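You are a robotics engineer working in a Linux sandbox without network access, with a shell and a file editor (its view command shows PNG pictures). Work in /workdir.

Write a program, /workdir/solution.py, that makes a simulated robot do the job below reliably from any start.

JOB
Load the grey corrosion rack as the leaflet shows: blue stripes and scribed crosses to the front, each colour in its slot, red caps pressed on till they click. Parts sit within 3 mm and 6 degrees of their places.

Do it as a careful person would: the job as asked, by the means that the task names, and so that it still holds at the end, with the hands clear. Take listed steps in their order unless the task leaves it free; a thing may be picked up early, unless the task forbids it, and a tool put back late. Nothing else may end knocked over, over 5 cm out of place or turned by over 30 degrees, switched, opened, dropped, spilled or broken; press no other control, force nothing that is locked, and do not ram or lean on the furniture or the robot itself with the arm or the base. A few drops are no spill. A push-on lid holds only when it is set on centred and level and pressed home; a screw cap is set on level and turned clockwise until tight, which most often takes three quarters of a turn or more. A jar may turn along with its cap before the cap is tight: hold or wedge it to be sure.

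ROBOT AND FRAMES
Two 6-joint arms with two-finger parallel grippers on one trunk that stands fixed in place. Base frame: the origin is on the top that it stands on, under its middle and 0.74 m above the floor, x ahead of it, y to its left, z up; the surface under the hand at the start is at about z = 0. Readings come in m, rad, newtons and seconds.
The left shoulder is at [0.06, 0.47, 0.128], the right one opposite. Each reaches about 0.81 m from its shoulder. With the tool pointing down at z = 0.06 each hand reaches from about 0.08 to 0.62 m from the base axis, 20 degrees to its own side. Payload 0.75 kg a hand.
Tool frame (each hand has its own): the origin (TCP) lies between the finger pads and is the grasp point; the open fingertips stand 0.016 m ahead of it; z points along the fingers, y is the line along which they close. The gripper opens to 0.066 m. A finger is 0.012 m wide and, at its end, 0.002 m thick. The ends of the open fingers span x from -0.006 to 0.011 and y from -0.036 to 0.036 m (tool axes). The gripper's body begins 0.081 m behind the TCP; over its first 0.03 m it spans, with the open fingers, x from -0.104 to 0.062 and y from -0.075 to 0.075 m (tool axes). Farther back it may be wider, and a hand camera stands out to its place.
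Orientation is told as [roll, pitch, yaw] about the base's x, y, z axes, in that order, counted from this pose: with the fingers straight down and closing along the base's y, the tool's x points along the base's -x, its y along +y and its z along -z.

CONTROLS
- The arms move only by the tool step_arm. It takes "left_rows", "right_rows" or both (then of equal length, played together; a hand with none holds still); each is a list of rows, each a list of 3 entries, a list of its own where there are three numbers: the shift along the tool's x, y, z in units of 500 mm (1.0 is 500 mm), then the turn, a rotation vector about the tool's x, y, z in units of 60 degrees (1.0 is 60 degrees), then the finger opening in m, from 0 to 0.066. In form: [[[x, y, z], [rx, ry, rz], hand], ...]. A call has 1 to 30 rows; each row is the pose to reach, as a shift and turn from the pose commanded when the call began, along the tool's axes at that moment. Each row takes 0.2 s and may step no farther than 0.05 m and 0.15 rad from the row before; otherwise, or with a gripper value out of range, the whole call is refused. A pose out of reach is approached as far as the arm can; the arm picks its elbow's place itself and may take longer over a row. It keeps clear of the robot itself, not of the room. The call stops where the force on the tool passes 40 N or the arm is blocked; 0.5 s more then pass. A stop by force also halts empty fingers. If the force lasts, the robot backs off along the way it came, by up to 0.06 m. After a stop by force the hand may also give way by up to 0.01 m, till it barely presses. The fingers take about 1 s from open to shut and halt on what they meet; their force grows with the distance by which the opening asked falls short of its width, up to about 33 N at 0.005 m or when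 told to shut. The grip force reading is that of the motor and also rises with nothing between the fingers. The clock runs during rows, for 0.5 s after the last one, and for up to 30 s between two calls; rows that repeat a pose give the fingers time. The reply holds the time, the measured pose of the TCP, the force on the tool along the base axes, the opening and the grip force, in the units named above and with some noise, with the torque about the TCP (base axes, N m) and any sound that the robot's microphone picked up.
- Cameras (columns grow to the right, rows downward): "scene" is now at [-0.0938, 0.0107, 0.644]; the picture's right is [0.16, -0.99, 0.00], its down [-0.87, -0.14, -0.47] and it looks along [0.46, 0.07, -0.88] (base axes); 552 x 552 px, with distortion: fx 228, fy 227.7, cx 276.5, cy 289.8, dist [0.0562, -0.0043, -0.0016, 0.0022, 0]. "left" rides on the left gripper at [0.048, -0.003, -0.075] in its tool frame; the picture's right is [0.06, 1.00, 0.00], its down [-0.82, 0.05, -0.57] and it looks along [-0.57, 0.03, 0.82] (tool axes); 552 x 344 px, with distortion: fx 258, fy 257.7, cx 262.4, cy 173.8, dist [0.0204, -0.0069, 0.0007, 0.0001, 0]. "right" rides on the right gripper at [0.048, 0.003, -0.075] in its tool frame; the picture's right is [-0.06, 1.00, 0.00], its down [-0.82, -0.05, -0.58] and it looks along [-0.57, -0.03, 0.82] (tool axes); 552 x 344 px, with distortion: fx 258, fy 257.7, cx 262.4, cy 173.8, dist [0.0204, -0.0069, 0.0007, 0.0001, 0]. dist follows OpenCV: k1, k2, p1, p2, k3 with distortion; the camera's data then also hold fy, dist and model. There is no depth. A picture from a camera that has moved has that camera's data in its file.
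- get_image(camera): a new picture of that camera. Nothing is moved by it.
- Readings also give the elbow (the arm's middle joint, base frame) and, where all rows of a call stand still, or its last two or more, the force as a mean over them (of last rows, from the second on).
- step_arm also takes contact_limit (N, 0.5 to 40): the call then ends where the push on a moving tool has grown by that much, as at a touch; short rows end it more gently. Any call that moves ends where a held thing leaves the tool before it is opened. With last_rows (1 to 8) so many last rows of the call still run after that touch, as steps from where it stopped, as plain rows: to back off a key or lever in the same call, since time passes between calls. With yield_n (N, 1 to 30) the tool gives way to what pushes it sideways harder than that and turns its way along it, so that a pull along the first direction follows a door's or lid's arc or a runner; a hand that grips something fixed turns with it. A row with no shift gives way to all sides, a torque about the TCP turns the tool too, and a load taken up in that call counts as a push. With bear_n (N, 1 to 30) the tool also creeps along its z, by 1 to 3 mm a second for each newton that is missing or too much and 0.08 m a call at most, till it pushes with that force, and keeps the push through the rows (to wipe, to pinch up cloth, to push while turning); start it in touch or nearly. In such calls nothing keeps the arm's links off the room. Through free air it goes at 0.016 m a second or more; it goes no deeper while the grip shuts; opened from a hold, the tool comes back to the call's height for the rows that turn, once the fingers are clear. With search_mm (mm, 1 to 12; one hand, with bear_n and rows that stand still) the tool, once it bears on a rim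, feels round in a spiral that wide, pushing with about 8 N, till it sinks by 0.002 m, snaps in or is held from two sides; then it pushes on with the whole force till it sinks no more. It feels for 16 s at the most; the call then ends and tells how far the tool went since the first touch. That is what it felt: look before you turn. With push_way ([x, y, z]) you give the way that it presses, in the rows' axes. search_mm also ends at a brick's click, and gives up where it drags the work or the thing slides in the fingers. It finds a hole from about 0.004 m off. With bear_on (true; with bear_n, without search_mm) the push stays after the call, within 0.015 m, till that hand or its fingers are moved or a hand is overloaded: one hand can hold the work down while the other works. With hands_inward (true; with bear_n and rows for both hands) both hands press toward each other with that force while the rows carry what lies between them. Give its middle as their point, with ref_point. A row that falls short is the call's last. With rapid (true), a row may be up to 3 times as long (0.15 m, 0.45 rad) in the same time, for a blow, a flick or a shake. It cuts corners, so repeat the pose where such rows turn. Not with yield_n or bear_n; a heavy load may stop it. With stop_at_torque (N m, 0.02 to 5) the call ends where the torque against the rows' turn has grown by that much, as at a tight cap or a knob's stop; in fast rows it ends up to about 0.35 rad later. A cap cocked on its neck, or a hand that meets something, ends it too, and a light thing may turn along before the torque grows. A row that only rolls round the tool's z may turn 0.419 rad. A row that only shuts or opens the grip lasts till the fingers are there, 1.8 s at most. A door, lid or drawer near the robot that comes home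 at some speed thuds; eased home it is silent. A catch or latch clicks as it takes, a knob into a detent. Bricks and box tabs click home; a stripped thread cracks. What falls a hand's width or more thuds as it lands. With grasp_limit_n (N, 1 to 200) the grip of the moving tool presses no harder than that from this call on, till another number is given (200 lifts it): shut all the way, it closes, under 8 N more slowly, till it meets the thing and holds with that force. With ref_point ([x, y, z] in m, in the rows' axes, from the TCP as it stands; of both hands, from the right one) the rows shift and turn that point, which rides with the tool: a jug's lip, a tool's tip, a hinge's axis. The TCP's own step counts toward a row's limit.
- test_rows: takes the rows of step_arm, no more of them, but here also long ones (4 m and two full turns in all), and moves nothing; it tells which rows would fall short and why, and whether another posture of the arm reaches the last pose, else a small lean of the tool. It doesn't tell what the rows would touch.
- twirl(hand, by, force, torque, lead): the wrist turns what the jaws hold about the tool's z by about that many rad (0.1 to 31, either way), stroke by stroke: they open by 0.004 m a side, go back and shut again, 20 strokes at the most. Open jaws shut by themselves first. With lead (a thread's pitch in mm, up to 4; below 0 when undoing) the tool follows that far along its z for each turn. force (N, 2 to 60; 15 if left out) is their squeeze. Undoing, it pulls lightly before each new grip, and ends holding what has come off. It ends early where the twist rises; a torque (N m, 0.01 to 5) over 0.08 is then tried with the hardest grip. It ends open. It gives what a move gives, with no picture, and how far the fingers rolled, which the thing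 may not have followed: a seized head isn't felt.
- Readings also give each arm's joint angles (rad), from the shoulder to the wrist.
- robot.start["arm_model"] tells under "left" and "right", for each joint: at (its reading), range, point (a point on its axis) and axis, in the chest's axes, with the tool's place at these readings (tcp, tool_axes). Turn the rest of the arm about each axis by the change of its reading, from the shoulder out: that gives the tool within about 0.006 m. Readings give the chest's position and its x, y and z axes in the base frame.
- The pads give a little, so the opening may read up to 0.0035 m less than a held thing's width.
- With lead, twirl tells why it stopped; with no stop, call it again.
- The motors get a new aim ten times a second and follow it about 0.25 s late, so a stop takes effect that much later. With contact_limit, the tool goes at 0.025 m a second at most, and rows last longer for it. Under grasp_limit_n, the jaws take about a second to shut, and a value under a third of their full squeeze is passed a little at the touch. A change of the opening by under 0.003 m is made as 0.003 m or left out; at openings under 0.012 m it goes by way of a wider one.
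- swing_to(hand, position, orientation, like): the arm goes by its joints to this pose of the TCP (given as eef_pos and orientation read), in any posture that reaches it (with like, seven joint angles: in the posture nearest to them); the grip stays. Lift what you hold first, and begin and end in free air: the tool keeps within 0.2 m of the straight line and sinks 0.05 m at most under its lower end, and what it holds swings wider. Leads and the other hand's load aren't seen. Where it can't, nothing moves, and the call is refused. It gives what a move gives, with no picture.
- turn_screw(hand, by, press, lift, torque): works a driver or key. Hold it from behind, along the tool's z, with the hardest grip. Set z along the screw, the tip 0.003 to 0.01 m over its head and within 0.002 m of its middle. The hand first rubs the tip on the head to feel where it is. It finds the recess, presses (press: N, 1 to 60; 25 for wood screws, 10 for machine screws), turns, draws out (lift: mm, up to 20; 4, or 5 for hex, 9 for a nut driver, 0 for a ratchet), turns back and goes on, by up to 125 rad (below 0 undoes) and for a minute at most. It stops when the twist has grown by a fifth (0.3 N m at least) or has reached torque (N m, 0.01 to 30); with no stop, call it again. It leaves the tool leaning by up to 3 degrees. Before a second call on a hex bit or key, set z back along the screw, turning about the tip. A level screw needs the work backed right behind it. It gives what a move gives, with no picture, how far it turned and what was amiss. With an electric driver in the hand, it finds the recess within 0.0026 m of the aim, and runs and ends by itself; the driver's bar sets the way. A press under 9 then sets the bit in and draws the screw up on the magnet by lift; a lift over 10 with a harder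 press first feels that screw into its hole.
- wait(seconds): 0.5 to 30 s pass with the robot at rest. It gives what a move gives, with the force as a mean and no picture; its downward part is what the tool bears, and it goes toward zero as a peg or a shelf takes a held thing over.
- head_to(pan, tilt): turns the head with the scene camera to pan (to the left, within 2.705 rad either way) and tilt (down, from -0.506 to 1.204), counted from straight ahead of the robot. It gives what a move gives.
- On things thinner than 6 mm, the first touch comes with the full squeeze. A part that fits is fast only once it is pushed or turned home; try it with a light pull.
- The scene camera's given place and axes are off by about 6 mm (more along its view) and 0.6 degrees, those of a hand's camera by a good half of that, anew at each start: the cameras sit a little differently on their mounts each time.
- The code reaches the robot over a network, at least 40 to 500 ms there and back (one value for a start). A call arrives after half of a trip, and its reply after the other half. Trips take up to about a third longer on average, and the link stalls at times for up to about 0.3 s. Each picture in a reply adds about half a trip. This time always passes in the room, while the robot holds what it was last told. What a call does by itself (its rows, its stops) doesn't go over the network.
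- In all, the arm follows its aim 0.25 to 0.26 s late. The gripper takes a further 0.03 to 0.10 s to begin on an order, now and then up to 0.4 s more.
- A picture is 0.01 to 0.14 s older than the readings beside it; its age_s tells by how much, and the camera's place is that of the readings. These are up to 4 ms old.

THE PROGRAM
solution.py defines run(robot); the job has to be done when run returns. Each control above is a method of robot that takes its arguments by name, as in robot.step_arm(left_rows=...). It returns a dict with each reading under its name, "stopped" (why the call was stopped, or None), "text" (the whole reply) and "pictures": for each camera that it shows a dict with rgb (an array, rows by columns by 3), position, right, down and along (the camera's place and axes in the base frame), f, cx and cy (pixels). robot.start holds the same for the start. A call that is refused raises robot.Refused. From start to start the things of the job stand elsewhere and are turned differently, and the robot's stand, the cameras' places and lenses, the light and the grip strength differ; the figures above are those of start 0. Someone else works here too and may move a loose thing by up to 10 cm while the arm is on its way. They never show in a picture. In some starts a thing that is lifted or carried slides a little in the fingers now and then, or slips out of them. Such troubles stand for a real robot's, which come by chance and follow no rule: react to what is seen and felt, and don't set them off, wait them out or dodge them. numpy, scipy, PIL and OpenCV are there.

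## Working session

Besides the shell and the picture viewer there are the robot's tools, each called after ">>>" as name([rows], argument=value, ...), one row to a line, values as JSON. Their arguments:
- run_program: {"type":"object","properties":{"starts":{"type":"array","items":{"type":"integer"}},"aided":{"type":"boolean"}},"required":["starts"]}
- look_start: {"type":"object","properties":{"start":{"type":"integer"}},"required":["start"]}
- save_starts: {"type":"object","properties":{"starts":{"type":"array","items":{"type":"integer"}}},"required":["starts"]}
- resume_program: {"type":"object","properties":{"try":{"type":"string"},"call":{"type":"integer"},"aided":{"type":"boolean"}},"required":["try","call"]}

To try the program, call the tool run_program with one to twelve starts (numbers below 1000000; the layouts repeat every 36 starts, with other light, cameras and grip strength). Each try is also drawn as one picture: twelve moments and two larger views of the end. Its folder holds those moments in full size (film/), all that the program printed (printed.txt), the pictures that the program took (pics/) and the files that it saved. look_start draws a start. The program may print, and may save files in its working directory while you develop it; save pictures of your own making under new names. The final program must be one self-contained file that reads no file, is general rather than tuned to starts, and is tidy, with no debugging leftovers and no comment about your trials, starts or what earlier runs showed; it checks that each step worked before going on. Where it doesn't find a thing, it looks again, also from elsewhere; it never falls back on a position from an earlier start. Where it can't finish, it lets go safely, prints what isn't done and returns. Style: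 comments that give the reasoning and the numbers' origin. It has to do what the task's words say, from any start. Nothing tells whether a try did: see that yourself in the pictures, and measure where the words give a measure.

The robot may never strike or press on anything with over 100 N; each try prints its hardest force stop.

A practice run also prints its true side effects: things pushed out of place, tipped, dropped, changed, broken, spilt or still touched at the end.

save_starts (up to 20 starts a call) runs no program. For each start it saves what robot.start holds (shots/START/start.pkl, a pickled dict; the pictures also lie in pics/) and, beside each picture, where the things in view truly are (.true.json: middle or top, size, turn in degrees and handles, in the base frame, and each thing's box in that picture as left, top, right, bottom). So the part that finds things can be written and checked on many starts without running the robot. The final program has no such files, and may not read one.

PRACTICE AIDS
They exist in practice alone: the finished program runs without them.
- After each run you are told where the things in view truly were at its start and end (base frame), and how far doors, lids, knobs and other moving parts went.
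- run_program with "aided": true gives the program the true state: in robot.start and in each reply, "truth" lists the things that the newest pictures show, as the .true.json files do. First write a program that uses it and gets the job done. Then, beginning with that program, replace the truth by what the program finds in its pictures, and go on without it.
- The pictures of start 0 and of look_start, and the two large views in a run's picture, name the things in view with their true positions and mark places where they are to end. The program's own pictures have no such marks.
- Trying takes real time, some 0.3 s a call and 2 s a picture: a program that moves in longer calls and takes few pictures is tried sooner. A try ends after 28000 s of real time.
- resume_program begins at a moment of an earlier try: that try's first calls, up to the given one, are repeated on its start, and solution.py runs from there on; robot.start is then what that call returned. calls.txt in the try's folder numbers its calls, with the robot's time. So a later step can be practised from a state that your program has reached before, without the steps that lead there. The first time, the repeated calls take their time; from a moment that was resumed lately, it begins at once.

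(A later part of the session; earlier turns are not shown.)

```bash
cd /workdir && sed -n 250,520p src/p7_bench.py
```

```text
        self.rack.doubt = 1 * MM

    # ---- finding everything ------------------------------------------------------------------

    def add(self, kind, seat=None):
        thing = Thing(kind, STANDING)
        if seat:
            thing.put(seat.pose(), seat.carrier, seat)
            self.sources.append(seat)
        thing.doubt = SCENE_DOUBT
        self.things.append(thing)
        return thing

    def pick_out(self, view, thing):
        """Find the thing in a scene picture; if it does not show clearly, it counts as lost."""
        score, T, carrier = (discover(view, thing, self.things) or [(0, at(x=0.35), None)])[0]
        thing.put(T, carrier)
        if score < SURE:
            self.drop(thing)
        return score

    def find_rack(self, view):
        self.rack = self.add(RACK)
        if self.pick_out(view, self.rack) < SURE:
            raise Trouble("the rack is not to be seen")
        # The leaflet stands behind the rack; its middle is about 0.27 m back and 0.14 m up.
        leaflet = self.add(LEAFLET)
        recognise(view, leaflet, self.things, view.project(apply(self.rack.T, (0.27, 0, 0.14)))[0], 0.16)
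        self.rack.doubt = leaflet.doubt = 0.02

    def find_parts(self, view):
        self.tray = self.add(TRAY)
        for kind, spots, rim in ((ROD, TRAY_RODS, 27.4), (TUBE, TRAY_TUBES, 24.6)):
            for xy in spots:
                self.add(kind, socket(kind, self.tray, xy, TRAY_TOP, rim))
        self.sources += [socket(FUNNEL, self.tray, xy, TRAY_TOP, 35) for xy in TRAY_FUNNELS]
        self.pick_out(view, self.tray)
        self.stand = self.add(STAND)
        for xy in product(STAND_ROWS, SLOT_Y):
            seat = self.add(PANEL, socket(PANEL, self.stand, xy, 13, 30)).seat
            seat.entries.append(seat.home._replace(local=seat.home.local @ at(yaw=np.pi)))
        self.pick_out(view, self.stand)
        for kind in (BAR, BAR, FUNNEL, FUNNEL, CAP, CAP):
            self.pick_out(view, self.add(kind))

    def survey(self, tilt):
        self.things, self.lost, self.sources, self.floor = [], [], [], TALLEST
        self.scene_error = np.zeros(6)
        for arm in self.arms:
            arm.errors = np.zeros(len(ERROR_SPREAD))
            arm.anchor(arm.q)
        self.park()
        self.robot.head_to(pan=0.0, tilt=tilt)
        self.find_rack(self.view())
        seen = self.rack.T
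        self.calibrate()
        true, self.rack.T, view = self.rack.T, seen, self.view()
        if not self.stayed(view, self.rack):
            raise Trouble("the rack was moved while the arms were measured on it")
        # Correct the scene camera by where the rack truly is (its errors: 6 mm and 0.6 degrees).
        nominal = view.T
        fit([view], [self.rack], self.things, view.T, spread(8, 0.8), (6, 4, 3, 2, 1.5, 1.5), true)
        view.T, self.rack.T = true @ inv(self.rack.T) @ view.T, true
        self.scene_error = difference(nominal, view.T)
        leaflet = self.all(LEAFLET)[0]
        if self.confirm([view], leaflet, 0.03):
            leaflet.doubt = SCENE_DOUBT
        self.find_parts(view)
        # The scene camera can put a funnel 0.1 m off, so the hands keep high till that is settled.
        for funnel in self.all(FUNNEL):
            if funnel not in self.lost and not self.inspect(funnel):
                self.lose(funnel)
        self.floor = 0.0

    # ---- close looks -------------------------------------------------------------------------

    def update(self, view):
        """Improve the places of all things that show well in a close picture and need it."""
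        for thing in self.resting():
            doubt = 0.005 * np.linalg.norm(thing.middle - view.eye)
            inside = view.sees(view.project(apply(thing.T, thing.shape.corners))).mean()
            if doubt < min(0.7 * thing.doubt, 2 * MM) and inside > 0.6 and thing.kind not in (PANEL, LEAFLET):
                self.recheck(view, thing)

    def recheck(self, view, thing):
        """Confirm a thing, and read from the picture what the scene camera could not tell."""
        reach = 2 * thing.doubt + 3 * MM
        if not thing.seat and (thing.kind is CAP or len(thing.kind.rests) > 1 and thing.doubt > SCENE_DOUBT):
            before = thing.T, thing.carrier
            if recognise(view, thing, self.things, view.project(thing.middle)[0], reach) < SURE:
                thing.put(*before)
                return False
        elif thing.seat:
            reach = 4 * MM
        if not self.confirm([view], thing, reach):
            return False
        if thing.kind is BAR and not read_stripe(view, thing, self.things):
            thing.doubt = 3 * MM
            return False
        for panel in [t for t in group_of(thing, self.things) if t.kind is PANEL]:
            known = panel.seat and panel.colour != "panel"
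            panel.doubt = thing.doubt if known or read_panel(view, panel, self.things) else 3 * MM
        return thing.doubt < 3 * MM

    def nearest_arms(self, point):
        return sorted(self.arms, key=lambda arm: np.linalg.norm(point - shoulder(arm.hand)) + 9 * bool(arm.held))

    def close_views(self, thing):
        """Close pictures of the thing from up to three sides, as many as are asked for."""
        upright, used = thing.kind is STAND or thing.kind is PANEL and thing.seat, []
        # The camera sits 0.09 m behind the fingertips, which have to stay above the floor.
        distance = max(0.17 + 0.6 * thing.shape.radius, self.floor + 0.12 - self.top(thing))
        for turn in (0, 0.7, -0.7):
            tops = apply(thing.T, thing.shape.corners)
            tops[:, 2] = tops[:, 2].max() + 2 * MM
            for arm in self.nearest_arms(thing.middle):
                way = heading(thing.T[:3, 0] if upright else thing.middle - shoulder(arm.hand)) + turn
                if self.face(arm, tops, (distance, distance + 0.05), 48 if upright else 60, [way], used=used):
                    used.append(apply(arm.T, CAMERA))
                    yield self.view(arm)
                    break

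    def spot_nearby(self, view, thing):
        """A loose thing that is not where it was thought to be may still be in the picture."""
        before, middle = (thing.T, thing.carrier), thing.middle
        for score, T, carrier in discover(view, thing, self.things):
            thing.put(T, carrier)
            if score > SURE and np.linalg.norm(thing.middle - middle) < 0.15:
                thing.doubt = SCENE_DOUBT
                return
        thing.put(*before)

    def inspect(self, thing):
        """Look at the thing closely till its place is known well."""
        subject = self.stand if thing.kind is PANEL and thing.seat and thing.carrier is self.stand else thing
        for view in self.close_views(thing):
            if self.recheck(view, subject) and thing.doubt < 3 * MM:
                self.update(view)
                return True
            if thing.kind in (CAP, FUNNEL) and not thing.seat:
                self.spot_nearby(view, thing)
        return False

    # ---- things that were moved or dropped ---------------------------------------------------

    def lose(self, thing):
        """The thing has to be looked for; it may have been moved along with its tray or stand."""
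        for suspect in [thing] + [thing.carrier] * (thing.seat in self.sources):
            if suspect not in self.lost:
                self.lost.append(suspect)

    def drop(self, thing):
        """The thing may be anywhere now."""
        if not thing.astray:
            thing.last_seen = thing.middle
        thing.put(NOWHERE)
        thing.doubt = SCENE_DOUBT
        self.lose(thing)

    def stayed(self, view, thing):
        """Does the scene picture allow that the thing is still in its place?"""
        T, doubt = thing.T, thing.doubt
        found = self.confirm([view], thing, 0)
        near = np.abs(apply(T, thing.shape.corners) - apply(thing.T, thing.shape.corners)).max() < SCENE_DOUBT
        thing.T, thing.doubt = T, doubt
        return found is None or found and near

    def top(self, thing):
        """The height of the thing with all that it carries."""
        return max([apply(thing.T, thing.shape.corners)[:, 2].max()]
                   + [self.top(t) for t in self.things if t.carrier is thing])

    def relocate(self):
        """Look over the whole bench, then closely at each place where a lost thing may be."""
        self.floor = TALLEST
        self.park()
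        view = self.view()
        for thing in self.resting():
            if not thing.seat and thing.kind is not LEAFLET and not self.stayed(view, thing):
                self.lose(thing)
        # Large things first: what stands on one has gone along with it.
        for thing in sorted(self.lost, key=lambda t: -t.shape.radius):
            self.floor = max(map(self.top, self.lost))
            thing.doubt = SCENE_DOUBT
            if thing.astray or not (self.stayed(view, thing) and self.inspect(thing)):
                self.drop(thing)
                if not self.track_down(view, thing):
                    thing.put(NOWHERE)
            self.lost.remove(thing)
        self.floor = 0.0

    def track_down(self, scene, thing):
        """Look where the thing was last and where the scene camera suggests; then let the hands'
        cameras search the bench."""
        guesses, last, tried = discover(scene, thing, self.things, 5), thing.last_seen, []
        if thing.kind not in GRIPS:
            score = recognise(scene, thing, self.things, scene.project(last)[0], 0.12)
            return self.try_guesses(thing, guesses + [(score, thing.T, None)])

        def follow_up(guesses, spots=()):
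            # A vivid part that leans on something matches none of its resting poses well.
            least = SURE * (0.4 if thing.kind in VIVID else 0.7)
            found = [(score, apply(T, thing.shape.middle)) for score, T, _ in guesses if score > least]
            found += [(SURE, spot) for spot in spots]
            for _, spot in sorted(found, key=lambda f: np.linalg.norm((f[1] - last)[:2]) - 0.15 * f[0])[:4]:
                if all(np.linalg.norm((spot - other)[:2]) > 0.035 for other in tried):
                    tried.append(spot)
                    if self.look_round(thing, spot):
                        return True
            return False

        below = np.r_[last[:2], min(last[2], 0.05)]
        if follow_up(guesses, [below]):
            return True
        # From 0.3 m, a picture shows a patch of about 0.2 m between and beyond the fingers.
        spots = [np.array([x, y, 0.03]) for x, y in product((0.18, 0.36, 0.54), np.linspace(-0.54, 0.54, 7))]
        for spot in sorted(spots, key=lambda spot: np.linalg.norm(spot - last)):
            thing.put(NOWHERE)
            arm = self.nearest_arms(spot)[0]
            if self.face(arm, spot[None], (0.26, 0.32), 70) and follow_up(discover(self.view(arm), thing, self.things, 5)):
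                return True
        return False

    def look_round(self, thing, spot):
        """Look for a part near the spot from three sides."""
        thing.put(NOWHERE)
        views = list(self.close_views(Thing(thing.kind, at(*(spot - thing.shape.middle)))))
        if not views or self.make_out(views, thing, spot) < FOUND + 0.05:
            return False
        return thing.kind is not BAR or self.inspect(thing)

    def make_out(self, views, thing, spot):
        """Give the part the pose near the spot that the pictures bear out best: in a seat into
        which it may have fallen, resting on a top, or lying anyhow. Returns how well they do."""
        thing.put(NOWHERE)
        # The pictures agree with each other better once the cameras are corrected on something large.
        base = min((self.rack, self.tray, self.stand), key=lambda t: t.shape.distance(apply(inv(t.T), spot[None]))[0])
        if self.confirm(views, base, 0):
            for view in views:
                self.align(view, base, spread(1.0, 0.25))
        haunts = {seat: seat.pose(local) for seat, local in thing.haunts.items() if not self.occupant(seat)}
        resting = [T for view in views for _, T, _ in discover(view, thing, self.things)]
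        anyhow = [*haunts.values(), *resting, *locate(views, thing, self.things, spot, haunts.values())]
        results = [(-np.inf, 0.0, NOWHERE)]
        # Other things being equal, a part rests on a top, and is the right way up.
        for guesses, freedom, favour in ((resting, ON_LEVEL, 1.15), (anyhow, spread(4, 8), 1.0)):
            for thing.T in guesses:
                if np.linalg.norm((thing.middle - spot)[:2]) < 0.15:
                    gain, share = borne_out(views, thing, self.things, freedom)
                    results.append((gain + abs(gain) * (favour - 1 + 0.05 * thing.T[2, 2]), share, thing.T))
        _, share, T = max(results, key=lambda result: result[0])
        if thing.kind.turned:
            # The grasps for a round part count on its y axis being level.
            T = T @ at(yaw=heading(T[2, :3]) + np.pi)
        thing.put(T, support(self.things, apply(T, thing.shape.middle))[0])
        thing.doubt = 3 * MM if thing.kind is BAR else 1.5 * MM
        # A part that stands about upright over one of these seats is in it, though maybe not home.
        for seat, home in haunts.items():
            if np.linalg.norm(thing.middle - apply(home, thing.shape.middle)) < 0.03 and T[2, 2] > 0.5:
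                thing.put(home, seat.carrier, seat)
                if thing.off_home(T):
                    thing.T, thing.askew = T, True
        return share

    def try_guesses(self, thing, guesses):
        for score, T, carrier in sorted(guesses, key=lambda guess: -guess[0])[:3]:
            thing.put(T, carrier)
            thing.doubt = 1.5 * SCENE_DOUBT
            if score > 0.7 * SURE and self.inspect(thing):
                return True
        return False
```

```bash
cd /workdir && cat src/p5_find.py
```

```text
from p4_vision import *


# ----------------------------------------------------------------------------------------------
# Finding things in one picture
# ----------------------------------------------------------------------------------------------

TABLE_LOW, TABLE_HIGH = np.array([0.0, -0.72]), np.array([0.8, 0.72])    # the part that is searched
ON_LEVEL = (0.02, 0.02, 0.3 * MM, 0.002, 0.002, 0.3)       # free to slide and turn, but resting


FLIPS = ((1, 1, 1), (1, -1, -1), (-1, -1, 1), (-1, 1, -1))    # half turns about a thing's own axes
VOTE_WEIGHT = 1.5


def on_table(points):
    return ((points[..., :2] > TABLE_LOW) & (points[..., :2] < TABLE_HIGH)).all(-1)


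def support(things, point):
    """The flat thing under this point (None for the table), and the height of its top."""
    for thing in things:
        top = {RACK: RACK_TOP, TRAY: TRAY_TOP}.get(thing.kind)
        if top and np.all(np.abs(apply(inv(thing.T), point)[:2]) < thing.shape.boxes[0][1, :2]):
            return thing, top * MM
    return None, 0.0


def group_of(thing, things):
    """The thing, with those that sit in it so snugly that their edges show its place too."""
    snug = {STAND: PANEL, RACK: BAR}.get(thing.kind)
    return [thing] + [t for t in things if t.carrier is thing and t.seat and t.kind is snug]


def blobs(view, mask, kind):
    """Middles of the patches in the mask that could be a thing of this kind, largest first."""
    joined = cv2.morphologyEx((mask & view.free).astype(np.uint8), cv2.MORPH_CLOSE, np.ones((3, 3)))
    _, _, stats, centres = cv2.connectedComponentsWithStats(joined)
    height = apply(kind.rests[0], kind.shape.middle)[2]
    sides = np.sort(np.ptp(kind.shape.corners, axis=0))
    found = []
    for area, uv in zip(stats[1:, cv2.CC_STAT_AREA], centres[1:]):
        point = view.on_level(uv, height)[0]
        scale = view.focal[0] / ((point - view.eye) @ view.T[:3, 2])
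        if on_table(point) and 0.08 < area / (sides[1] * sides[2] * scale ** 2) < 5:
            found.append((area, tuple(uv)))
    return [np.array(uv) for _, uv in sorted(found, reverse=True)]


def coverage(view, thing, others):
    """How much of the thing's outline in the picture is filled with its colour."""
    if thing.colour is None:
        return 0.5
    points = np.vstack([apply(thing.T, hull.mean(0) + share * (hull - hull.mean(0)))
                        for hull in thing.shape.hulls for share in (0.2, 0.45, 0.7)])
    shown = view.sees(view.project(points))
    for other in others + view.limbs:
        if other is not thing and other is not thing.carrier:
            back = inv(other.T)
            shown &= ~other.shape.hides(apply(back, points), apply(back, view.eye))
    return view.lookup(view.colours[thing.colour], view.project(points))[shown].sum() / (shown.sum() + 1)


def showing(view, thing, others):
    """1 if enough of the thing's edges are in plain view to judge by, else less."""
    edges = len(thing.shape.edges(apply(inv(thing.T), view.eye))[0])
    return min(1, len(view.edges_of(thing, others)[0]) / (0.3 * edges))


def plausibility(view, thing, others, sunk=False):
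    """Less than 1 if little of the thing shows, or if it would be stuck in another. The models
    have no holes, so a part that may have sunk into one is allowed a fifth of itself in there."""
    skin = apply(thing.T, thing.kind.skin)
    stuck = any((other.shape.distance(apply(inv(other.T), skin)) < -4 * MM - other.doubt / 2).mean() > 0.2 * sunk
                for other in others if other.carrier is not thing)
    return showing(view, thing, others) * (0.4 if stuck else 1)


def recognise(view, thing, things, uv, reach):
    """Try each way in which the thing can rest near this pixel; keep the best, return its score."""
    kind, group = thing.kind, group_of(thing, things)
    others = [t for t in things if t is not thing]
    step, results = 10 * DEG, []
    for rest in kind.rests:
        middle = apply(rest, kind.shape.middle)
        carrier, level = support(others, view.on_level(uv, middle[2] + 0.01)[0])
        if kind in (RACK, TRAY, STAND, LEAFLET):
            carrier, level = None, 0.0
        point = view.on_level(uv, middle[2] + level)[0]
        upright, trials = kind.turned and abs(rest[2, 2]) > 0.9, []
        for yaw in [0] if upright else np.arange(-kind.swivel * DEG, kind.swivel * DEG, step):
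            thing.put(at(*point, yaw) @ at(*-middle) @ rest, carrier)
            trials.append((search(view, group, others, reach), thing.T))
        scores = np.array([score for score, _ in trials])
        peaks = np.flatnonzero(maximum_filter(scores, 3, mode="wrap") == scores)
        for T in [trials[k][1] for k in peaks[np.argsort(-scores[peaks])[:4]]]:
            thing.put(T, carrier)
            search(view, group, others, reach / 3, [0] if upright else np.linspace(-step, step, 5) / 2)
            score = fit([view], group, others, at(*thing.middle), ON_LEVEL)[0] / 2
            score = (score + view.best_shift(group, others, 1)[0]) * plausibility(view, thing, others)
            # From afar, a standing funnel looks much like one that lies a little farther off.
            results.append((score * (1.15 if upright and kind is FUNNEL else 1), thing.T, carrier))
    score, T, carrier = max(results, key=lambda result: result[0])
    thing.put(T, carrier)
    return score


def discover(view, thing, things, tries=3):
    """Look for the thing at the largest patches of its colour, with all that could be taken for it
    blanked out. Returns a score, pose and carrier for each patch, the best first."""
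    alike = {CAP: (FUNNEL, PANEL), BAR: (TRAY,), PANEL: (CAP, FUNNEL, STAND)}.get(thing.kind, ())
    others = [t for t in things if t is not thing and t.carrier is not thing]
    known = [t for t in others if t.kind in (thing.kind, *alike)]
    # The leaflet has pictures of all parts. Only a funnel is tall enough to show in front of it.
    known += [Thing(LEAFLET, t.T @ at(z=0.07 * (thing.kind is FUNNEL))) for t in others if t.kind is LEAFLET]
    if thing.colour:
        mask = view.colours["bright" if thing.kind is BAR else thing.colour] > (0.3 if thing.kind is CAP else 0.5)
    else:
        mask = view.unexplained(others)
    mask &= ~view.covered_by(known + [Thing(MOUNTS, STANDING)], 2)
    view, results = view.without(known), []
    for uv in blobs(view, mask, thing.kind)[:tries]:
        score = recognise(view, thing, things, uv, max(0.6 * thing.shape.radius, 0.012))
        results.append((score, thing.T, thing.carrier))
    return sorted(results, key=lambda result: -result[0])


def votes(view, thing, others, points):
    """For each point: 1 if the picture speaks for the thing being there, -1 if against, else 0."""
    # Closing fills in a panel's cross. A colour that another thing accounts for tells nothing.
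    size = int(4 * MM * view.focal[0] / np.linalg.norm(points.mean(0) - view.eye)) + 2
    image = 2 * cv2.morphologyEx(view.colours[thing.colour], cv2.MORPH_CLOSE, np.ones((size, size))) - 1
    alike = view.covered_by([t for t in others if t.colour == thing.colour or t.kind is LEAFLET], 1)
    uv = view.project(points)
    found = view.lookup(np.where(alike, image.clip(None, 0), image), uv) * view.sees(uv)
    for other in others + view.limbs:
        behind = np.flatnonzero(view.lookup(view.covered_by([other]), uv) & (found != 0))
        back = inv(other.T)
        found[behind[other.shape.hides(apply(back, points[behind]), apply(back, view.eye))]] = 0
    return found


def outlined(view, kind, turns, middles, blur):
    """For many poses at once: how much of the outline lies on edges of the same direction."""
    points, tangents = kind.shape.edges(np.array([9.0, 0, 0]))
    every = slice(None, None, len(points) // 40 + 1)
    if kind.turned:
        side = np.cross(turns[:, :, 2], view.eye - middles)
        side /= np.linalg.norm(side, axis=1, keepdims=True)
        turns = np.stack([np.cross(side, turns[:, :, 2]), side, turns[:, :, 2]], 2)
    uv, ahead = (view.project((p[every] - kind.shape.middle) @ turns.transpose(0, 2, 1) + middles[:, None])
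                 .reshape(len(turns), -1, 2) for p in (points, points + MM * tangents))
    (dx, dy), (c, s) = (ahead - uv).T, view.lookup(view.evidence(None, blur)[..., :2], uv).T * view.sees(uv).T
    found = (c * (dy * dy - dx * dx) - 2 * s * dx * dy) / (np.hypot(dx, dy) + 1e-6)
    return found.mean(0) * np.linalg.norm(view.eye - middles, axis=1) / (MM * view.focal[0])


def locate(views, thing, things, spot, homes, reach=0.05):
    """Poses in which a part may have come to lie: in any way within reach of the spot, or caught
    askew at one of these homes. The pictures vote for the cells of a grid by colour. Random poses
    then climb to where their outline lies on edges and the area they show gathers the most votes."""
    others, shape, random = [t for t in things if t is not thing], thing.shape, np.random.default_rng(0)
    cell = (reach + shape.radius) / 32
    corner, size = np.r_[spot[:2] - 32 * cell, 0], (65, 65, int((max(spot[2], 0.05) + shape.radius) / cell) + 5)
    points = corner + cell * np.indices(size).reshape(3, -1).T
    inside = np.any([t.shape.distance(apply(inv(t.T), points)) < -3 * MM for t in others
                     if np.linalg.norm(t.middle - spot) < t.shape.radius + 0.2] + [points[:, 2] < 0], 0)
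    grids = [np.where(inside, -0.5, votes(view, thing, others, points) if thing.kind in VIVID else 0.0) for view in views]
    grids = [gaussian_filter(grid.reshape(size), 0.5) for grid in grids]
    views = [view.without_edges(others) for view in views]
    skin = random.permutation(thing.kind.skin)[:60]
    normals = np.array([shape.distance(skin + d) - shape.distance(skin - d) for d in np.eye(3) * 3 * MM]).T
    normals = np.array([(1, 0, 0) if thing.kind is PANEL else unit(normal) for normal in normals])
    skin = 0.95 * (skin - shape.middle)

    def score(turns, middles, blur):
        cells, total = (skin @ turns.transpose(0, 2, 1) + middles[:, None] - corner) / cell, 0
        for view, grid in zip(views, grids):
            way = ((view.eye - middles)[:, None] @ turns)[:, 0]
            area = np.abs(way @ normals.T) / np.linalg.norm(way, axis=1)[:, None]
            total = total + VOTE_WEIGHT * (map_coordinates(grid, cells.T, order=1, cval=-1).T * area).mean(1)
            total += outlined(view, thing.kind, turns, middles, blur)
        return total

    def climb(turns, middles):
        for blur, longest in ((5, 0.4), (3, 0.2), (2, 0.1)):
            scores = score(turns, middles, blur)
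            for _ in range(25):
                kept = np.argsort(-scores)[:np.clip(len(scores) * 24 // 25, 150, 2500)]
                turns, middles, scores = turns[kept], middles[kept], scores[kept]
                steps = random.normal(0, longest, (2, len(middles), 3)) * 0.15 ** random.random((2, len(middles), 1))
                tried = Rotation.from_rotvec(steps[0]).as_matrix() @ turns, middles + steps[1] * shape.radius / 2
                new = score(*tried, blur)
                better = new > scores
                turns[better], middles[better], scores[better] = tried[0][better], tried[1][better], new[better]
        for _ in range(4):
            k = scores.argmax()
            # The outline is much the same with the part turned end over end, or back to front.
            yield from (pose(turns[k] * flip, middles[k]) @ at(*-shape.middle) for flip in FLIPS[:4 - 2 * thing.kind.turned])
            scores[(np.linalg.norm(middles - middles[k], axis=1) < 0.1 * shape.radius)
                   & (np.abs(turns[:, :, 2] @ turns[k][:, 2]) > 0.99)] = -np.inf

    chance = (sum(grids).ravel().clip(0) ** 4 + 1e-3) * ~inside * np.exp(-(((points - spot) / reach) ** 2).sum(1) / 2)
    middles = points[random.choice(len(points), 10000, p=chance / chance.sum())]
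    found = list(climb(Rotation.random(len(middles), random_state=0).as_matrix(), middles))
    for home in homes:
        if np.linalg.norm((home[:3, 3] - spot)[:2]) < 2 * reach:
            tilts = random.normal(0, {PANEL: (0.5, 0.1, 0.05), BAR: 0.07}.get(thing.kind, 0.3), (800, 3))
            turns = home[:3, :3] @ Rotation.from_rotvec(tilts).as_matrix()
            found += climb(turns, home[:3, 3] + turns @ shape.middle + random.uniform(0, 0.02, (800, 1)) * UP)
    return found


def borne_out(views, thing, things, freedom):
    """Fit a part's pose and tell how well the pictures bear it out: by how many more of its edge
    points are found than missed, which a mostly hidden pose cannot win, and by their share."""
    others = [t for t in things if t is not thing]
    share = fit(views, [thing], things, at(*thing.middle), freedom, (6, 4, 3, 2, 1.5, 1.5))[0]
    if thing.kind in VIVID:
        share *= min(1, np.median([coverage(view, thing, others) for view in views]) / 0.5)
    share *= np.sort([plausibility(view, thing, others, True) for view in views])[-2:].mean()
    share *= apply(thing.T, thing.shape.corners)[:, 2].min() > -4 * MM
    return (share - 0.45) * (sum(len(view.edges_of(thing, things)[0]) for view in views) + 5), share


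def sample(view, image, thing, points, others):
    """Mean of the image at those points of the thing (mm) that show; nan if too few do."""
    points = apply(thing.T, np.array(points) * MM)
    uv = view.project(points)
    shown = view.sees(uv)
    for other in others:
        back = inv(other.T)
        shown &= ~other.shape.hides(apply(back, points), apply(back, view.eye))
    return view.lookup(image, uv)[shown].mean(0) if shown.mean() > 0.3 else np.nan


def read_stripe(view, bar, others):
    """Turn the bar's frame so that the blue stripe is at its front. If the face towards the camera
    is plain, the stripe is on the other one."""
    side = np.sign(apply(inv(bar.T), view.eye)[0])
    blue = sample(view, view.colours["blue"], bar, [(16 * side, y, 13) for y in range(-100, 101, 5)], others)
    if not (abs(unit(view.eye - bar.middle) @ bar.T[:3, 0]) > 0.2 and abs(blue - 0.35) > 0.15):
        return False
    if (blue > 0.35) != (side < 0):
        bar.T = bar.T @ at(0.8 * MM, yaw=np.pi)
    return True


def read_panel(view, panel, others):
    """Read the panel's colour, and turn its frame so that the cross is at its front. The cross
    is the only thing on a panel that has much blue in it."""
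    x = np.sign(apply(inv(panel.T), view.eye)[0])
    plain = [(x, y, z) for y, z in product((-4, 0, 4), (60, 65, 70))]
    plain += [(x, y, z) for y, z in product((-20, -16, 16, 20), (42, 45, 48))]
    cross = [(x, 0.73 * s * d, 46.5 + d) for s, d in product((1, -1), range(-16, 17, 2))]
    shares = [sample(view, view.colours[name], panel, plain, others) for name in PANEL_COLOURS]
    blue = cv2.dilate(view.rgb[..., 2], np.ones((3, 3)))
    contrast = sample(view, blue, panel, cross, others) / sample(view, blue, panel, plain, others)
    face_on = abs(unit(view.eye - panel.middle) @ panel.T[:3, 0])
    if not (np.max(shares) > 0.4 and contrast > 0 and face_on > 0.25):
        return False
    panel.colour = PANEL_COLOURS[np.argmax(shares)]
    if (contrast > 1.25) != (x < 0):
        panel.T = panel.T @ at(yaw=np.pi)
    return True
```

```bash
cd /workdir && cat src/p2_arm.py; sed -n 1,135p src/p7_bench.py
```

```text
from p1_geometry import *


# ----------------------------------------------------------------------------------------------
# Moving one arm precisely in spite of its soft joints
# ----------------------------------------------------------------------------------------------

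# Each joint behaves like a spring with dry friction: it rests below its aim in proportion to the
# gravity torque, and trails it by a fixed band in the direction in which it last turned. The
# figures (rad per N m, rad) come from comparing aims with joint readings.
SAG = np.array([0, 2.25, 1.7, 0, 4, 0]) * 1e-3
BAND = np.array([2, 4, 6.5, 3, 3.5, 3]) * 1e-3
BAND_PER_TORQUE = np.array([0, 1.1, 0, 0, 0, 0]) * 1e-3
STIFFNESS = np.array([43, 265, 227, 10.45, 37.1, 10.4])       # N m per rad
WIDE_OPEN = 0.066


class Arm:
    def __init__(self, robot, hand):
        self.robot, self.hand = robot, hand
        # Calibration: joint offsets, joint flex per N m, camera mount error, shift of the base.
        self.errors = np.zeros(21)
        self.held, self.grasp, self.load, self.clicked = None, None, 0.0, False
        self.trim = np.zeros((2, 6))        # what this arm's sag and bands differ by from the above
        self.mount = None                   # the camera's nominal pose in the tool frame
        self.tied = np.eye(4)               # error of the tool's pose when the held thing was measured
        self.read(robot.start)
        self.aim, self.opening, self.anchored = self.q.copy(), WIDE_OPEN, False

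    def read(self, reply):
        """Take in the readings. The TCP's pose has more digits than the joints, so use both."""
        get = lambda name: np.array(reply[f"{self.hand}_{name}"], float)
        q = get("joint angles")[[0, 1, 3, 4, 5, 6]] * JOINT_SIGN[self.hand]
        R = Rotation.from_euler("xyz", get("orientation")).as_matrix() @ FINGERS_DOWN
        T = forward(self.hand, q)
        weight = 1 / np.repeat([1e-4, 4e-4], 3)
        miss = np.r_[get("eef_pos") - T[:3, 3], vector_of(R @ T[:3, :3].T)] * weight
        J = jacobian(self.hand, q) * weight[:, None]
        self.q = q + np.linalg.solve(J.T @ J + np.eye(6) / 5e-4 ** 2, J.T @ miss)
        self.T, self.gap, self.reply = self.true_pose(self.q), float(get("opening")), reply
        self.clicked |= any(word in str(reply.get("heard")) for word in ("snap", "click"))

    def true_pose(self, q, errors=None):
        """Where the TCP truly is at these joint readings."""
        e = self.errors if errors is None else errors
        flex = e[6:12] * gravity_torque(self.hand, q, self.load)
        return shifted(forward(self.hand, q + e[:6] + flex), e[18:21])

    def camera_pose(self, q, errors=None):
        e = self.errors if errors is None else errors
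        return nudged(self.true_pose(q, e) @ self.mount, e[12:18])

    def solutions(self, T, margin=0.08):
        """Joint readings at which the TCP truly is at T."""
        e = self.errors
        found = [q - e[:6] for q in postures(self.hand, shifted(T, -e[18:21]))]
        return [q - e[6:12] * gravity_torque(self.hand, q, self.load) for q in found
                if np.all(q > JOINT_LOW + margin) and np.all(q < JOINT_HIGH - margin)]

    def solve(self, T, near):
        found = [q for q in self.solutions(T, 0.02) if np.abs(q - near).max() < 1.0]
        if not found:
            raise Trouble(f"the {self.hand} arm cannot reach that far")
        return min(found, key=lambda q: np.abs(q - near).sum())

    def lag(self, q):
        """Where the joints rest relative to their aim, and the friction band round that."""
        torque = gravity_torque(self.hand, q)
        extra = (gravity_torque(self.hand, q, self.load) - torque) / STIFFNESS
        return self.trim + [SAG * torque + extra, BAND + BAND_PER_TORQUE * np.abs(torque)]

    def command(self, control, aim, **arguments):
        try:
            reply = control(**arguments)
        except self.robot.Refused as refusal:
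            raise Trouble(f"a move of the {self.hand} arm was refused: {refusal}") from None
        self.read(reply)
        self.aim, self.anchored = aim, not reply["stopped"]
        if reply["stopped"]:
            self.aim = self.q - self.lag(self.q)[0]
            raise Trouble(f"the {self.hand} arm was stopped: {reply['stopped']}")

    def send(self, aims, opening=None, **options):
        """Take the motors through the given aims. A row may go 0.05 m and 0.15 rad."""
        def rows_between(a, b):
            if not exceeds(difference(forward(self.hand, a), forward(self.hand, b)), 48, 8.3):
                return [b]
            return rows_between(a, (a + b) / 2) + rows_between((a + b) / 2, b)

        aims = [q for pair in zip([self.aim] + aims, aims) for q in rows_between(*pair)]
        self.opening = self.opening if opening is None else opening
        for k in range(0, len(aims), 30):
            start, part = forward(self.hand, self.aim), aims[k:k + 30]
            steps = [difference(start, forward(self.hand, q)) for q in part]
            rows = [[list(x[:3] / 0.5), list(x[3:] / (60 * DEG)), float(self.opening)] for x in steps]
            self.command(self.robot.step_arm, part[-1], **{self.hand + "_rows": rows}, **options)

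    def follow(self, path, rest=True, learn=False):
        """Lead each joint along the path by its friction band. To rest, the aims then go back to
        the middle of the bands, where the joints do not creep on. What a move through free air
        misses by can serve to trim sag and bands."""
        before, lead, aims = self.q, np.zeros(6), []
        for q in path:
            sag, band = self.lag(q)
            lead, before = np.clip(lead + (q - before) / 0.0015, -1, 1), q
            aims.append(q - sag + band * lead)
        self.send(aims + [aims[-1], aims[-1], path[-1] - sag] * rest)
        if learn:
            miss = np.clip(self.q - path[-1], -0.006, 0.006)
            self.trim = np.clip(self.trim + 0.2 * miss * [np.abs(lead), -lead], [-1.5 * BAND, -0.5 * BAND], 1.5 * BAND)

    def line(self, T, step=0.012, point=(0, 0, 0), **options):
        """Straight to T, in steps of at most `step` a row that shorten towards the end.
        Shoulder and elbow jump rather than turn by less than 3 or 4 mrad; so they then stay as
        they are, and the wrist brings `point` (tool axes) over its place instead."""
        x = difference(self.T, T)
        rows = int(max(np.linalg.norm(x[:3]) / step, np.linalg.norm(x[3:]) / 0.08) * 1.4) + 1
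        path = [self.q]
        for s in np.arange(1, rows + 1) / rows:
            path.append(self.solve(nudged(self.T, x * (1 - (1 - s) ** 1.4)), path[-1]))
        path = np.array(path[1:])
        still = np.abs(path - self.q).max(0) < (0, 0.003, 0.004, 0, 0, 0)
        if still.any():
            J = jacobian(self.hand, self.q)
            J[:3] += np.cross(J[3:].T, self.T[:3, :3] @ point).T
            J /= np.array([0.3 * MM, 0.3 * MM, 2 * MM, 0.01, 0.01, 0.01])[:, None]
            left_out = (path - self.q)[:, still]
            path[:, ~still] += np.linalg.lstsq(J[:, ~still], J[:, still] @ left_out.T, rcond=0.01)[0].T
            path[:, still] -= left_out
        self.follow(path, **options)

    def settle(self, T, points, tolerance, slack):
        """Go to T, and again till these points (tool axes) are over their places. A height that
        is within the slack is kept, so that the coarse shoulder need not move once more.
        Returns False if the hand has come down on something; in free air it ends 5 mm high at most."""
        rise = 0.0
        for attempt in range(5):
            self.line(shifted(T, UP * rise), point=np.mean(points, 0), learn=True)
            miss = apply(self.T, points) - apply(T, points)
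            if miss[:, 2].mean() > 8 * MM:
                return False
            level = abs(miss[:, 2].mean()) < slack
            if level and np.hypot(*miss.T[:2]).max() < tolerance * (1 + attempt / 4):
                break
            rise = miss[:, 2].mean() * level
        return True

    def glide(self, corners):
        """Through free air, straight in joint space from each of the postures to the next."""
        path = [self.q]
        for a, b in zip([self.q] + corners, corners):
            poses = [forward(self.hand, q) for q in np.linspace(a, b, 6)]
            steps = np.array([difference(*pair) for pair in zip(poses, poses[1:])]).reshape(-1, 2, 3)
            # The lead over friction takes up some of the way that a row may go.
            rows = int(5 * (np.linalg.norm(steps, axis=2) / (0.038, 0.125)).max()) + 1
            shares = (np.arange(rows + 1) + 0.5) / rows if rows > 2 else np.arange(1, rows + 1) / rows
            path += [a + (b - a) * share for share in shares.clip(0, 1)]
        self.follow(path[1:], rest=False)
        if np.linalg.norm(self.T[:3, 3] - self.true_pose(path[-1])[:3, 3]) > 0.008:
            self.anchor(self.solve(self.true_pose(path[-1]), self.q))

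    def anchor(self, q):
        """Rows count from the pose last commanded, which is unknown at the start and after a stop.
        A swing to a posture close by makes it known."""
        aim = q - self.lag(q)[0]
        T = forward(self.hand, aim)
        self.command(self.robot.swing_to, aim, hand=self.hand, position=list(T[:3, 3]),
                     orientation=list(Rotation.from_matrix(T[:3, :3] @ FINGERS_DOWN).as_euler("xyz")),
                     like=list(np.insert(aim * JOINT_SIGN[self.hand], 2, 0.0)))

    def fingers(self, opening, **options):
        self.send([self.aim] * 2, opening, **options)

    def grips(self, width):
        """The pads give, so the opening reads about 1 mm less than the width of what they hold."""
        return abs(self.gap + 0.7 * MM - width) < 2.5 * MM and self.gap > 0.5 * MM

    def relax(self):
        """Aim at where the arm is, so that it neither presses nor springs when it lets go."""
        self.send([self.q - self.lag(self.q)[0]])
from p6_plan import *


# ----------------------------------------------------------------------------------------------
# The bench: what is known of it, and how the robot looks at it and moves over it
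# ----------------------------------------------------------------------------------------------

FOUND = 0.45            # share of a model's edge points that must lie on edges in the picture
SURE = 0.65             # score of recognise(): true finds reach 0.8 to 2, chance ones about 0.4
SCENE_DOUBT = 8 * MM    # the scene camera has 3 mm a pixel, and is corrected on the rack alone
TALLEST = 0.12          # a tube in the tray
# Expected size of the errors of an arm: joint offsets, flex, camera mount, base.
ERROR_SPREAD = np.r_[[0.03] * 6, np.array([1, 1, 2, 10, 10, 1]) * 1e-3, [3 * MM] * 3, [0.006] * 3, [1.5 * MM] * 3]



class Bench:
    def __init__(self, robot):
        self.robot = robot
        self.arms = [Arm(robot, hand) for hand in SIDE]
        self.things, self.mounts = [], Thing(MOUNTS, STANDING)
        self.lost = []          # things that are not where they were thought to be
        self.floor = TALLEST    # while some thing's place is unknown, the hands keep above this
        self.scene_error = np.zeros(6)
        self.table_colour = {}
        self.sources = []       # the seats in which the parts come

    def all(self, kind):
        return [thing for thing in self.things if thing.kind is kind]

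    def occupant(self, seat):
        return next((thing for thing in self.things if thing.seat is seat), None)

    def other(self, arm):
        return self.arms[arm is self.arms[0]]

    def resting(self):
        return [t for t in self.things if not isinstance(t.carrier, Arm)]

    def obstacles(self):
        return self.resting() + [self.mounts]

    # ---- moving ------------------------------------------------------------------------------

    def room(self, arm, *others):
        """What the arm has to keep clear of, with the other arm also in these postures."""
        other = self.other(arm)
        limbs = [part for q in (other.q, *others) for part in body(other, q)]
        return Room(self.obstacles() + limbs + [other.held] * bool(other.held), self.floor)

    def travel(self, arm, goal):
        if np.abs(goal - arm.q).max() < 0.02:
            return
        room = self.room(arm)
        corners = route(arm, goal, room)
        if corners is None:
            arm.follow(next(escapes(arm, room), [arm.q]), rest=False)
            corners = route(arm, goal, room)
        if corners is None:
            raise Trouble(f"the {arm.hand} arm has no free way")
        arm.glide(corners)

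    def park(self, *arms):
        """Out of the scene camera's view of the things, and above them all."""
        for arm in arms or sorted(self.arms, key=lambda a: -a.T[1, 3] * SIDE[a.hand]):
            self.travel(arm, arm.solutions(tool_pose((0.25, 0.55 * SIDE[arm.hand], 0.28)))[0])

    def face(self, arm, points, distances, elevation, ways=(), busy=(), stay=0.0, used=()):
        """Bring the hand's camera to where it sees the points, looking down at about that angle
        and towards one of these headings, and from none of the places `used` already. The other
        arm is going to be in the postures `busy`."""
        other = self.other(arm)
        middle, room = points.mean(0), self.room(arm, *ladder(other, other.q)[::-3], *busy)
        sight = Room([t for t in self.obstacles() if t.kind is not MOUNTS]
                     + [part for q in busy[-1:] or [None] for part in body(other, q)])
        options = [(strain(q) + 0.3 * np.abs(q - arm.q).sum(), q, eye)
                   for q, eye in viewpoints(arm, middle, distances, range(-10, 50, 12), (0, 60, -60))]
        eye = apply(arm.T, CAMERA)
        if stay and angle(middle - eye, arm.T[:3, :3] @ SIGHT) < 0.25 and np.linalg.norm(middle - eye) < 1.2 * max(distances):
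            options.append((-stay, arm.q, eye))
        ranked = []
        for cost, q, eye in options:
            cost += ((np.pi / 2 - angle(eye - middle, UP) - elevation * DEG) / 0.25) ** 2
            cost += 10 * np.linalg.norm(eye - middle)
            cost += 6 * min([1 - np.cos(heading(middle - eye) - way) for way in ways], default=0)
            cost += sum(8 * np.exp(-(angle(eye - middle, place - middle) / 0.3) ** 2) for place in used)
            ranked.append((cost, q, eye))
        best, limit, opening = None, np.inf, arm.gap if arm.held else WIDE_OPEN
        for cost, q, eye in sorted(ranked, key=lambda option: option[0]):
            if cost >= limit:
                break
            if room.spare(arm, q, opening, TRAVEL_ROOM + 5 * MM, arm.held) > TRAVEL_ROOM:
                cost += 10 * (sight.hidden(points, eye) | blind(apply(inv(arm.true_pose(q)), points))).mean()
                best, limit = (q, cost) if cost < limit else (best, limit)
        if best is not None:
            self.travel(arm, best)
            if arm.gap < opening - 4 * MM:
                arm.fingers(opening)
        return best is not None

    # ---- pictures ----------------------------------------------------------------------------

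    def view(self, arm=None):
        return self.views([arm])[0]

    def views(self, arms):
        """The joints creep on for a moment after a move, so the readings are taken anew."""
        reply = self.robot.wait(seconds=0.5)
        for arm in self.arms:
            arm.read(reply)
        return [self.picture(arm) for arm in arms]

    def picture(self, arm):
        """A picture from the arm's camera, or the scene camera, with the camera's true place."""
        name = arm.hand if arm else "scene"
        view = View(self.robot.get_image(camera=name)["pictures"][name])
        limbs = [part for other in self.arms if other is not arm for part in body(other)]
        if arm:
            # The place that comes with the picture is 1 to 2 mm off the TCP's reading in the base
            # frame, so only the camera's direction is taken from it, once.
            if arm.mount is None:
                turn = forward(arm.hand, arm.q)[:3, :3].T @ view.T[:3, :3]
                arm.mount = pose(turn, CAMERA - (0, 3 * MM * SIDE[arm.hand], 0))
            view.T = arm.camera_pose(arm.q)
            view.mask_fingers(arm.T, arm.gap, 2)
            view.limbs = limbs
        else:
            view.T = nudged(view.T, self.scene_error)
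            view.free = ~view.covered_by(limbs, 4)
        uv = np.mgrid[0:view.width:8, 0:view.height:8].reshape(2, -1).T
        x, y, _ = view.on_level(uv, 0).T
        bare = (view.sees(uv) & (0.1 < x) & (x < 0.7) & (np.abs(y) < 0.5)
                & ~view.lookup(view.covered_by(self.things + limbs, 6), uv))
        if bare.sum() > 60 or name not in self.table_colour:
            self.table_colour[name] = np.median(view.lookup(view.rgb, uv[bare] if bare.any() else uv), 0)
```

```bash
cd /workdir && sed -n 1,125p src/p6_plan.py
```

```text
from p5_find import *


# ----------------------------------------------------------------------------------------------
# Planning: grasps, postures and ways that keep clear of everything
# ----------------------------------------------------------------------------------------------

# Least room kept round the fingers and round the rest of the arm in slow, straight moves, and
# round everything on the way between places. The arm follows a straight line to about 1.5 mm.
FINGER_ROOM, BODY_ROOM, TRAVEL_ROOM = 1.5 * MM, 4 * MM, 18 * MM
APPROACH = 0.06         # the open hand comes and goes this far along its own axis

CEILING = 0.36          # high enough to carry anything over the loaded rack
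CAMERA = np.array([0.048, 0, -0.0745])
SIGHT = np.array([-np.sin(20 * DEG), 0, np.cos(20 * DEG)])     # the fingers hide least this way

SHOVE_GAP = 0.014       # the fingertips come down this far beside a thing that they are to push

# A comfortable plan costs 0 to 4. One that is not easy is compared with going by way of another
# seat, an awkward one also with setting the part down in between; the second move is a detour.
EASY, AWKWARD, HARDEST, DETOUR = 5.0, 10.0, 18.0, 3.0

# A way to hold a kind: its width there, the squeeze (N), the points of it that may lie between the
# pads (y, z), how far beyond the TCP, the room on each side of it for the open fingers, the hand's
# slant against its axis, the headings of that slant and the hand's spins (degrees), and a cost.
# Earlier choices are preferred.
Grip = namedtuple("Grip", "width force points depths plays slants headings spins cost",
                  defaults=[range(0, 91, 15), [0], [0, 180], 0.0])
GRIPS = {
    ROD: [Grip(12, 25, [(0, 64), (0, 52)], [4, 12], [9, 4]),
          Grip(12, 25, [(0, 75), (0, 34), (0, 14)], [12], [9, 3], [90, 75], cost=4)],      # by an end
    CAP: [Grip(15, 16, [(0, 11), (0, 6)], [7, 10, 13], [7, 3.5]),
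          Grip(20, 12, [(0, 10)], [11, 13], [6, 3], [90], spins=[90, -90], cost=4)],       # by its ends
    TUBE: [Grip(24, 20, [(0, 80), (0, 60)], [4, 8], [9, 4]),
           Grip(24, 20, [(0, 92), (0, 40), (0, 15)], [10], [9, 3], [90, 75], cost=4)],     # by an end
    FUNNEL: [Grip(54, 12, [(0, 67)], [2, 9], [6], range(0, 76, 15)),
             Grip(8, 15, [(0, 23)], [9, 12], [8, 4], [75, 90, 105], cost=4)],              # by its spout
    BAR: [Grip(31, 33, [(0, 13), (30, 13), (-30, 13)], [6, 10, 13], [9, 4], [0, 10, 20, 30, 40, 48], [90, -90])],
    PANEL: [Grip(2, 33, [(0, 62), (12, 62), (-12, 62)], [4, 10], [13, 7], range(0, 51, 10), [90, -90]),
            Grip(50, 25, [(0, 62), (0, 52)], [12, 17], [7, 4], [90, 75, 60], [0, 180], cost=5)],   # by its edges
}
# Masses (kg), from how far the arm sinks under them; the other parts are too light to matter.
MASS = {ROD: 0.03, TUBE: 0.02, BAR: 0.17, PANEL: 0.02}

# How far a part can slide down between the pads and still be held: from the fingertips to its top.
SLIDE = {ROD: 0.044, TUBE: 0.034, CAP: 0.022, FUNNEL: 0.022, BAR: 0.022, PANEL: 0.026}

Grasp = namedtuple("Grasp", "cost local opening grip")      # local: the thing in the tool frame
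Station = namedtuple("Station", "cost q place")             # where the fingers close or open
Plan = namedtuple("Plan", "cost arm thing grasp pick seat put")


class Room:
    """The things as obstacles, as they stand at this moment. Their heights are not in doubt."""

    def __init__(self, things, floor=0.0):
        self.things, self.floor = things, floor
        self.backs = [inv(thing.T) for thing in things]
        corners = [apply(thing.T, thing.shape.corners) for thing in things]
        self.low = np.array([c.min(0) - thing.doubt for c, thing in zip(corners, things)])
        self.high = np.array([c.max(0) + thing.doubt * (1 - UP) for c, thing in zip(corners, things)])

    def gap(self, points, most):
        """The least distance of the points from anything, if under `most`."""
        least = min(most, points[:, 2].min() - self.floor)
        low, high = self.low - most, self.high + most
        for k in np.flatnonzero(((low < points.max(0)) & (high > points.min(0))).all(1)):
            near, thing = points[((points > low[k]) & (points < high[k])).all(1)], self.things[k]
            if len(near):
                raised = near + UP * min(thing.doubt, 2 * MM)
                beside = thing.shape.distance(apply(self.backs[k], raised)) - thing.doubt
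                least = min(least, np.maximum(beside, near[:, 2] - self.high[k, 2]).min())
        return least

    def spare(self, arm, q, opening, most, held=None):
        """How much more than the least room the arm has at q; below 0 if too little."""
        parts = arm_parts(arm, q, opening)[:4]
        if held:
            parts.append((held.kind, parts[2][1] @ held.local))
        for (kind, T), room in zip(parts, (FINGER_ROOM, FINGER_ROOM, BODY_ROOM, BODY_ROOM, 0)):
            most = self.gap(apply(T, kind.skin), most + room) - room
            if most < 0:
                break
        return most

    def free(self, arm, q):
        """Is there room to travel, also for a held thing that has slid down unnoticed?"""
        if arm.held:
            slid = apply(arm.true_pose(q) @ arm.held.local, arm.held.kind.skin) - UP * SLIDE[arm.held.kind]
            if self.gap(slid, 2 * MM) < 1 * MM:
                return False
        return self.spare(arm, q, arm.gap, TRAVEL_ROOM, arm.held) > TRAVEL_ROOM - 1e-6

    def allows(self, arm, a, b):
        """Is the straight way in joint space free? It is tried about every 4 cm."""
        count = int(np.abs(b - a) @ (0.6, 0.6, 0.45, 0.2, 0.25, 0.15) / 0.04) + 3
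        return all(self.free(arm, q) for q in np.linspace(a, b, count)[1:-1])

    def hidden(self, points, eye):
        return np.any([thing.shape.hides(apply(back, points), apply(back, eye))
                       for thing, back in zip(self.things, self.backs)], 0)


def strain(q):
    """Cost of a posture: a stretched or folded elbow and a straight wrist make fine moves hard."""
    if q[2] < 0.55 or abs(q[4]) < 0.2:
        return np.inf
    over = np.array([(1.0 - q[2]) / 0.3, (q[2] - 2.6) / 0.15, (0.45 - abs(q[4])) / 0.15,
                     (q[4] - 2.0) / 0.15]).clip(0)
    return over @ over + 0.15 * q[3] ** 2 + 0.05 * q[5] ** 2 + 1.0 * (q[4] < 0)


def step_up(arm, q, drift=(0, 0, 0)):
    """The posture one rung above q, drawn in where the arm would be stretched, or None."""
    T = shifted(arm.true_pose(q), UP * 0.025 + drift)
    wrist = apply(T, (0, 0, -WRIST_TO_TCP)) - shoulder(arm.hand)
    beyond = np.hypot(*wrist[:2]) - np.sqrt(max(0.592 ** 2 - wrist[2] ** 2, 0))
    T = shifted(T, -np.clip(beyond, 0, 0.03) * unit(wrist * (1, 1, 0)))
    return next((n for n in arm.solutions(T, 0.03) if np.abs(n - q).max() < 0.5 and abs(n[4]) > 0.12), None)


def ladder(arm, q, room=None):
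    """Postures that lead up from q, edging away from what is in the way. They may start in a
    tight place, but do not make it tighter."""
    spare = lambda n: room.spare(arm, n, arm.gap, TRAVEL_ROOM, arm.held) if room else TRAVEL_ROOM
```

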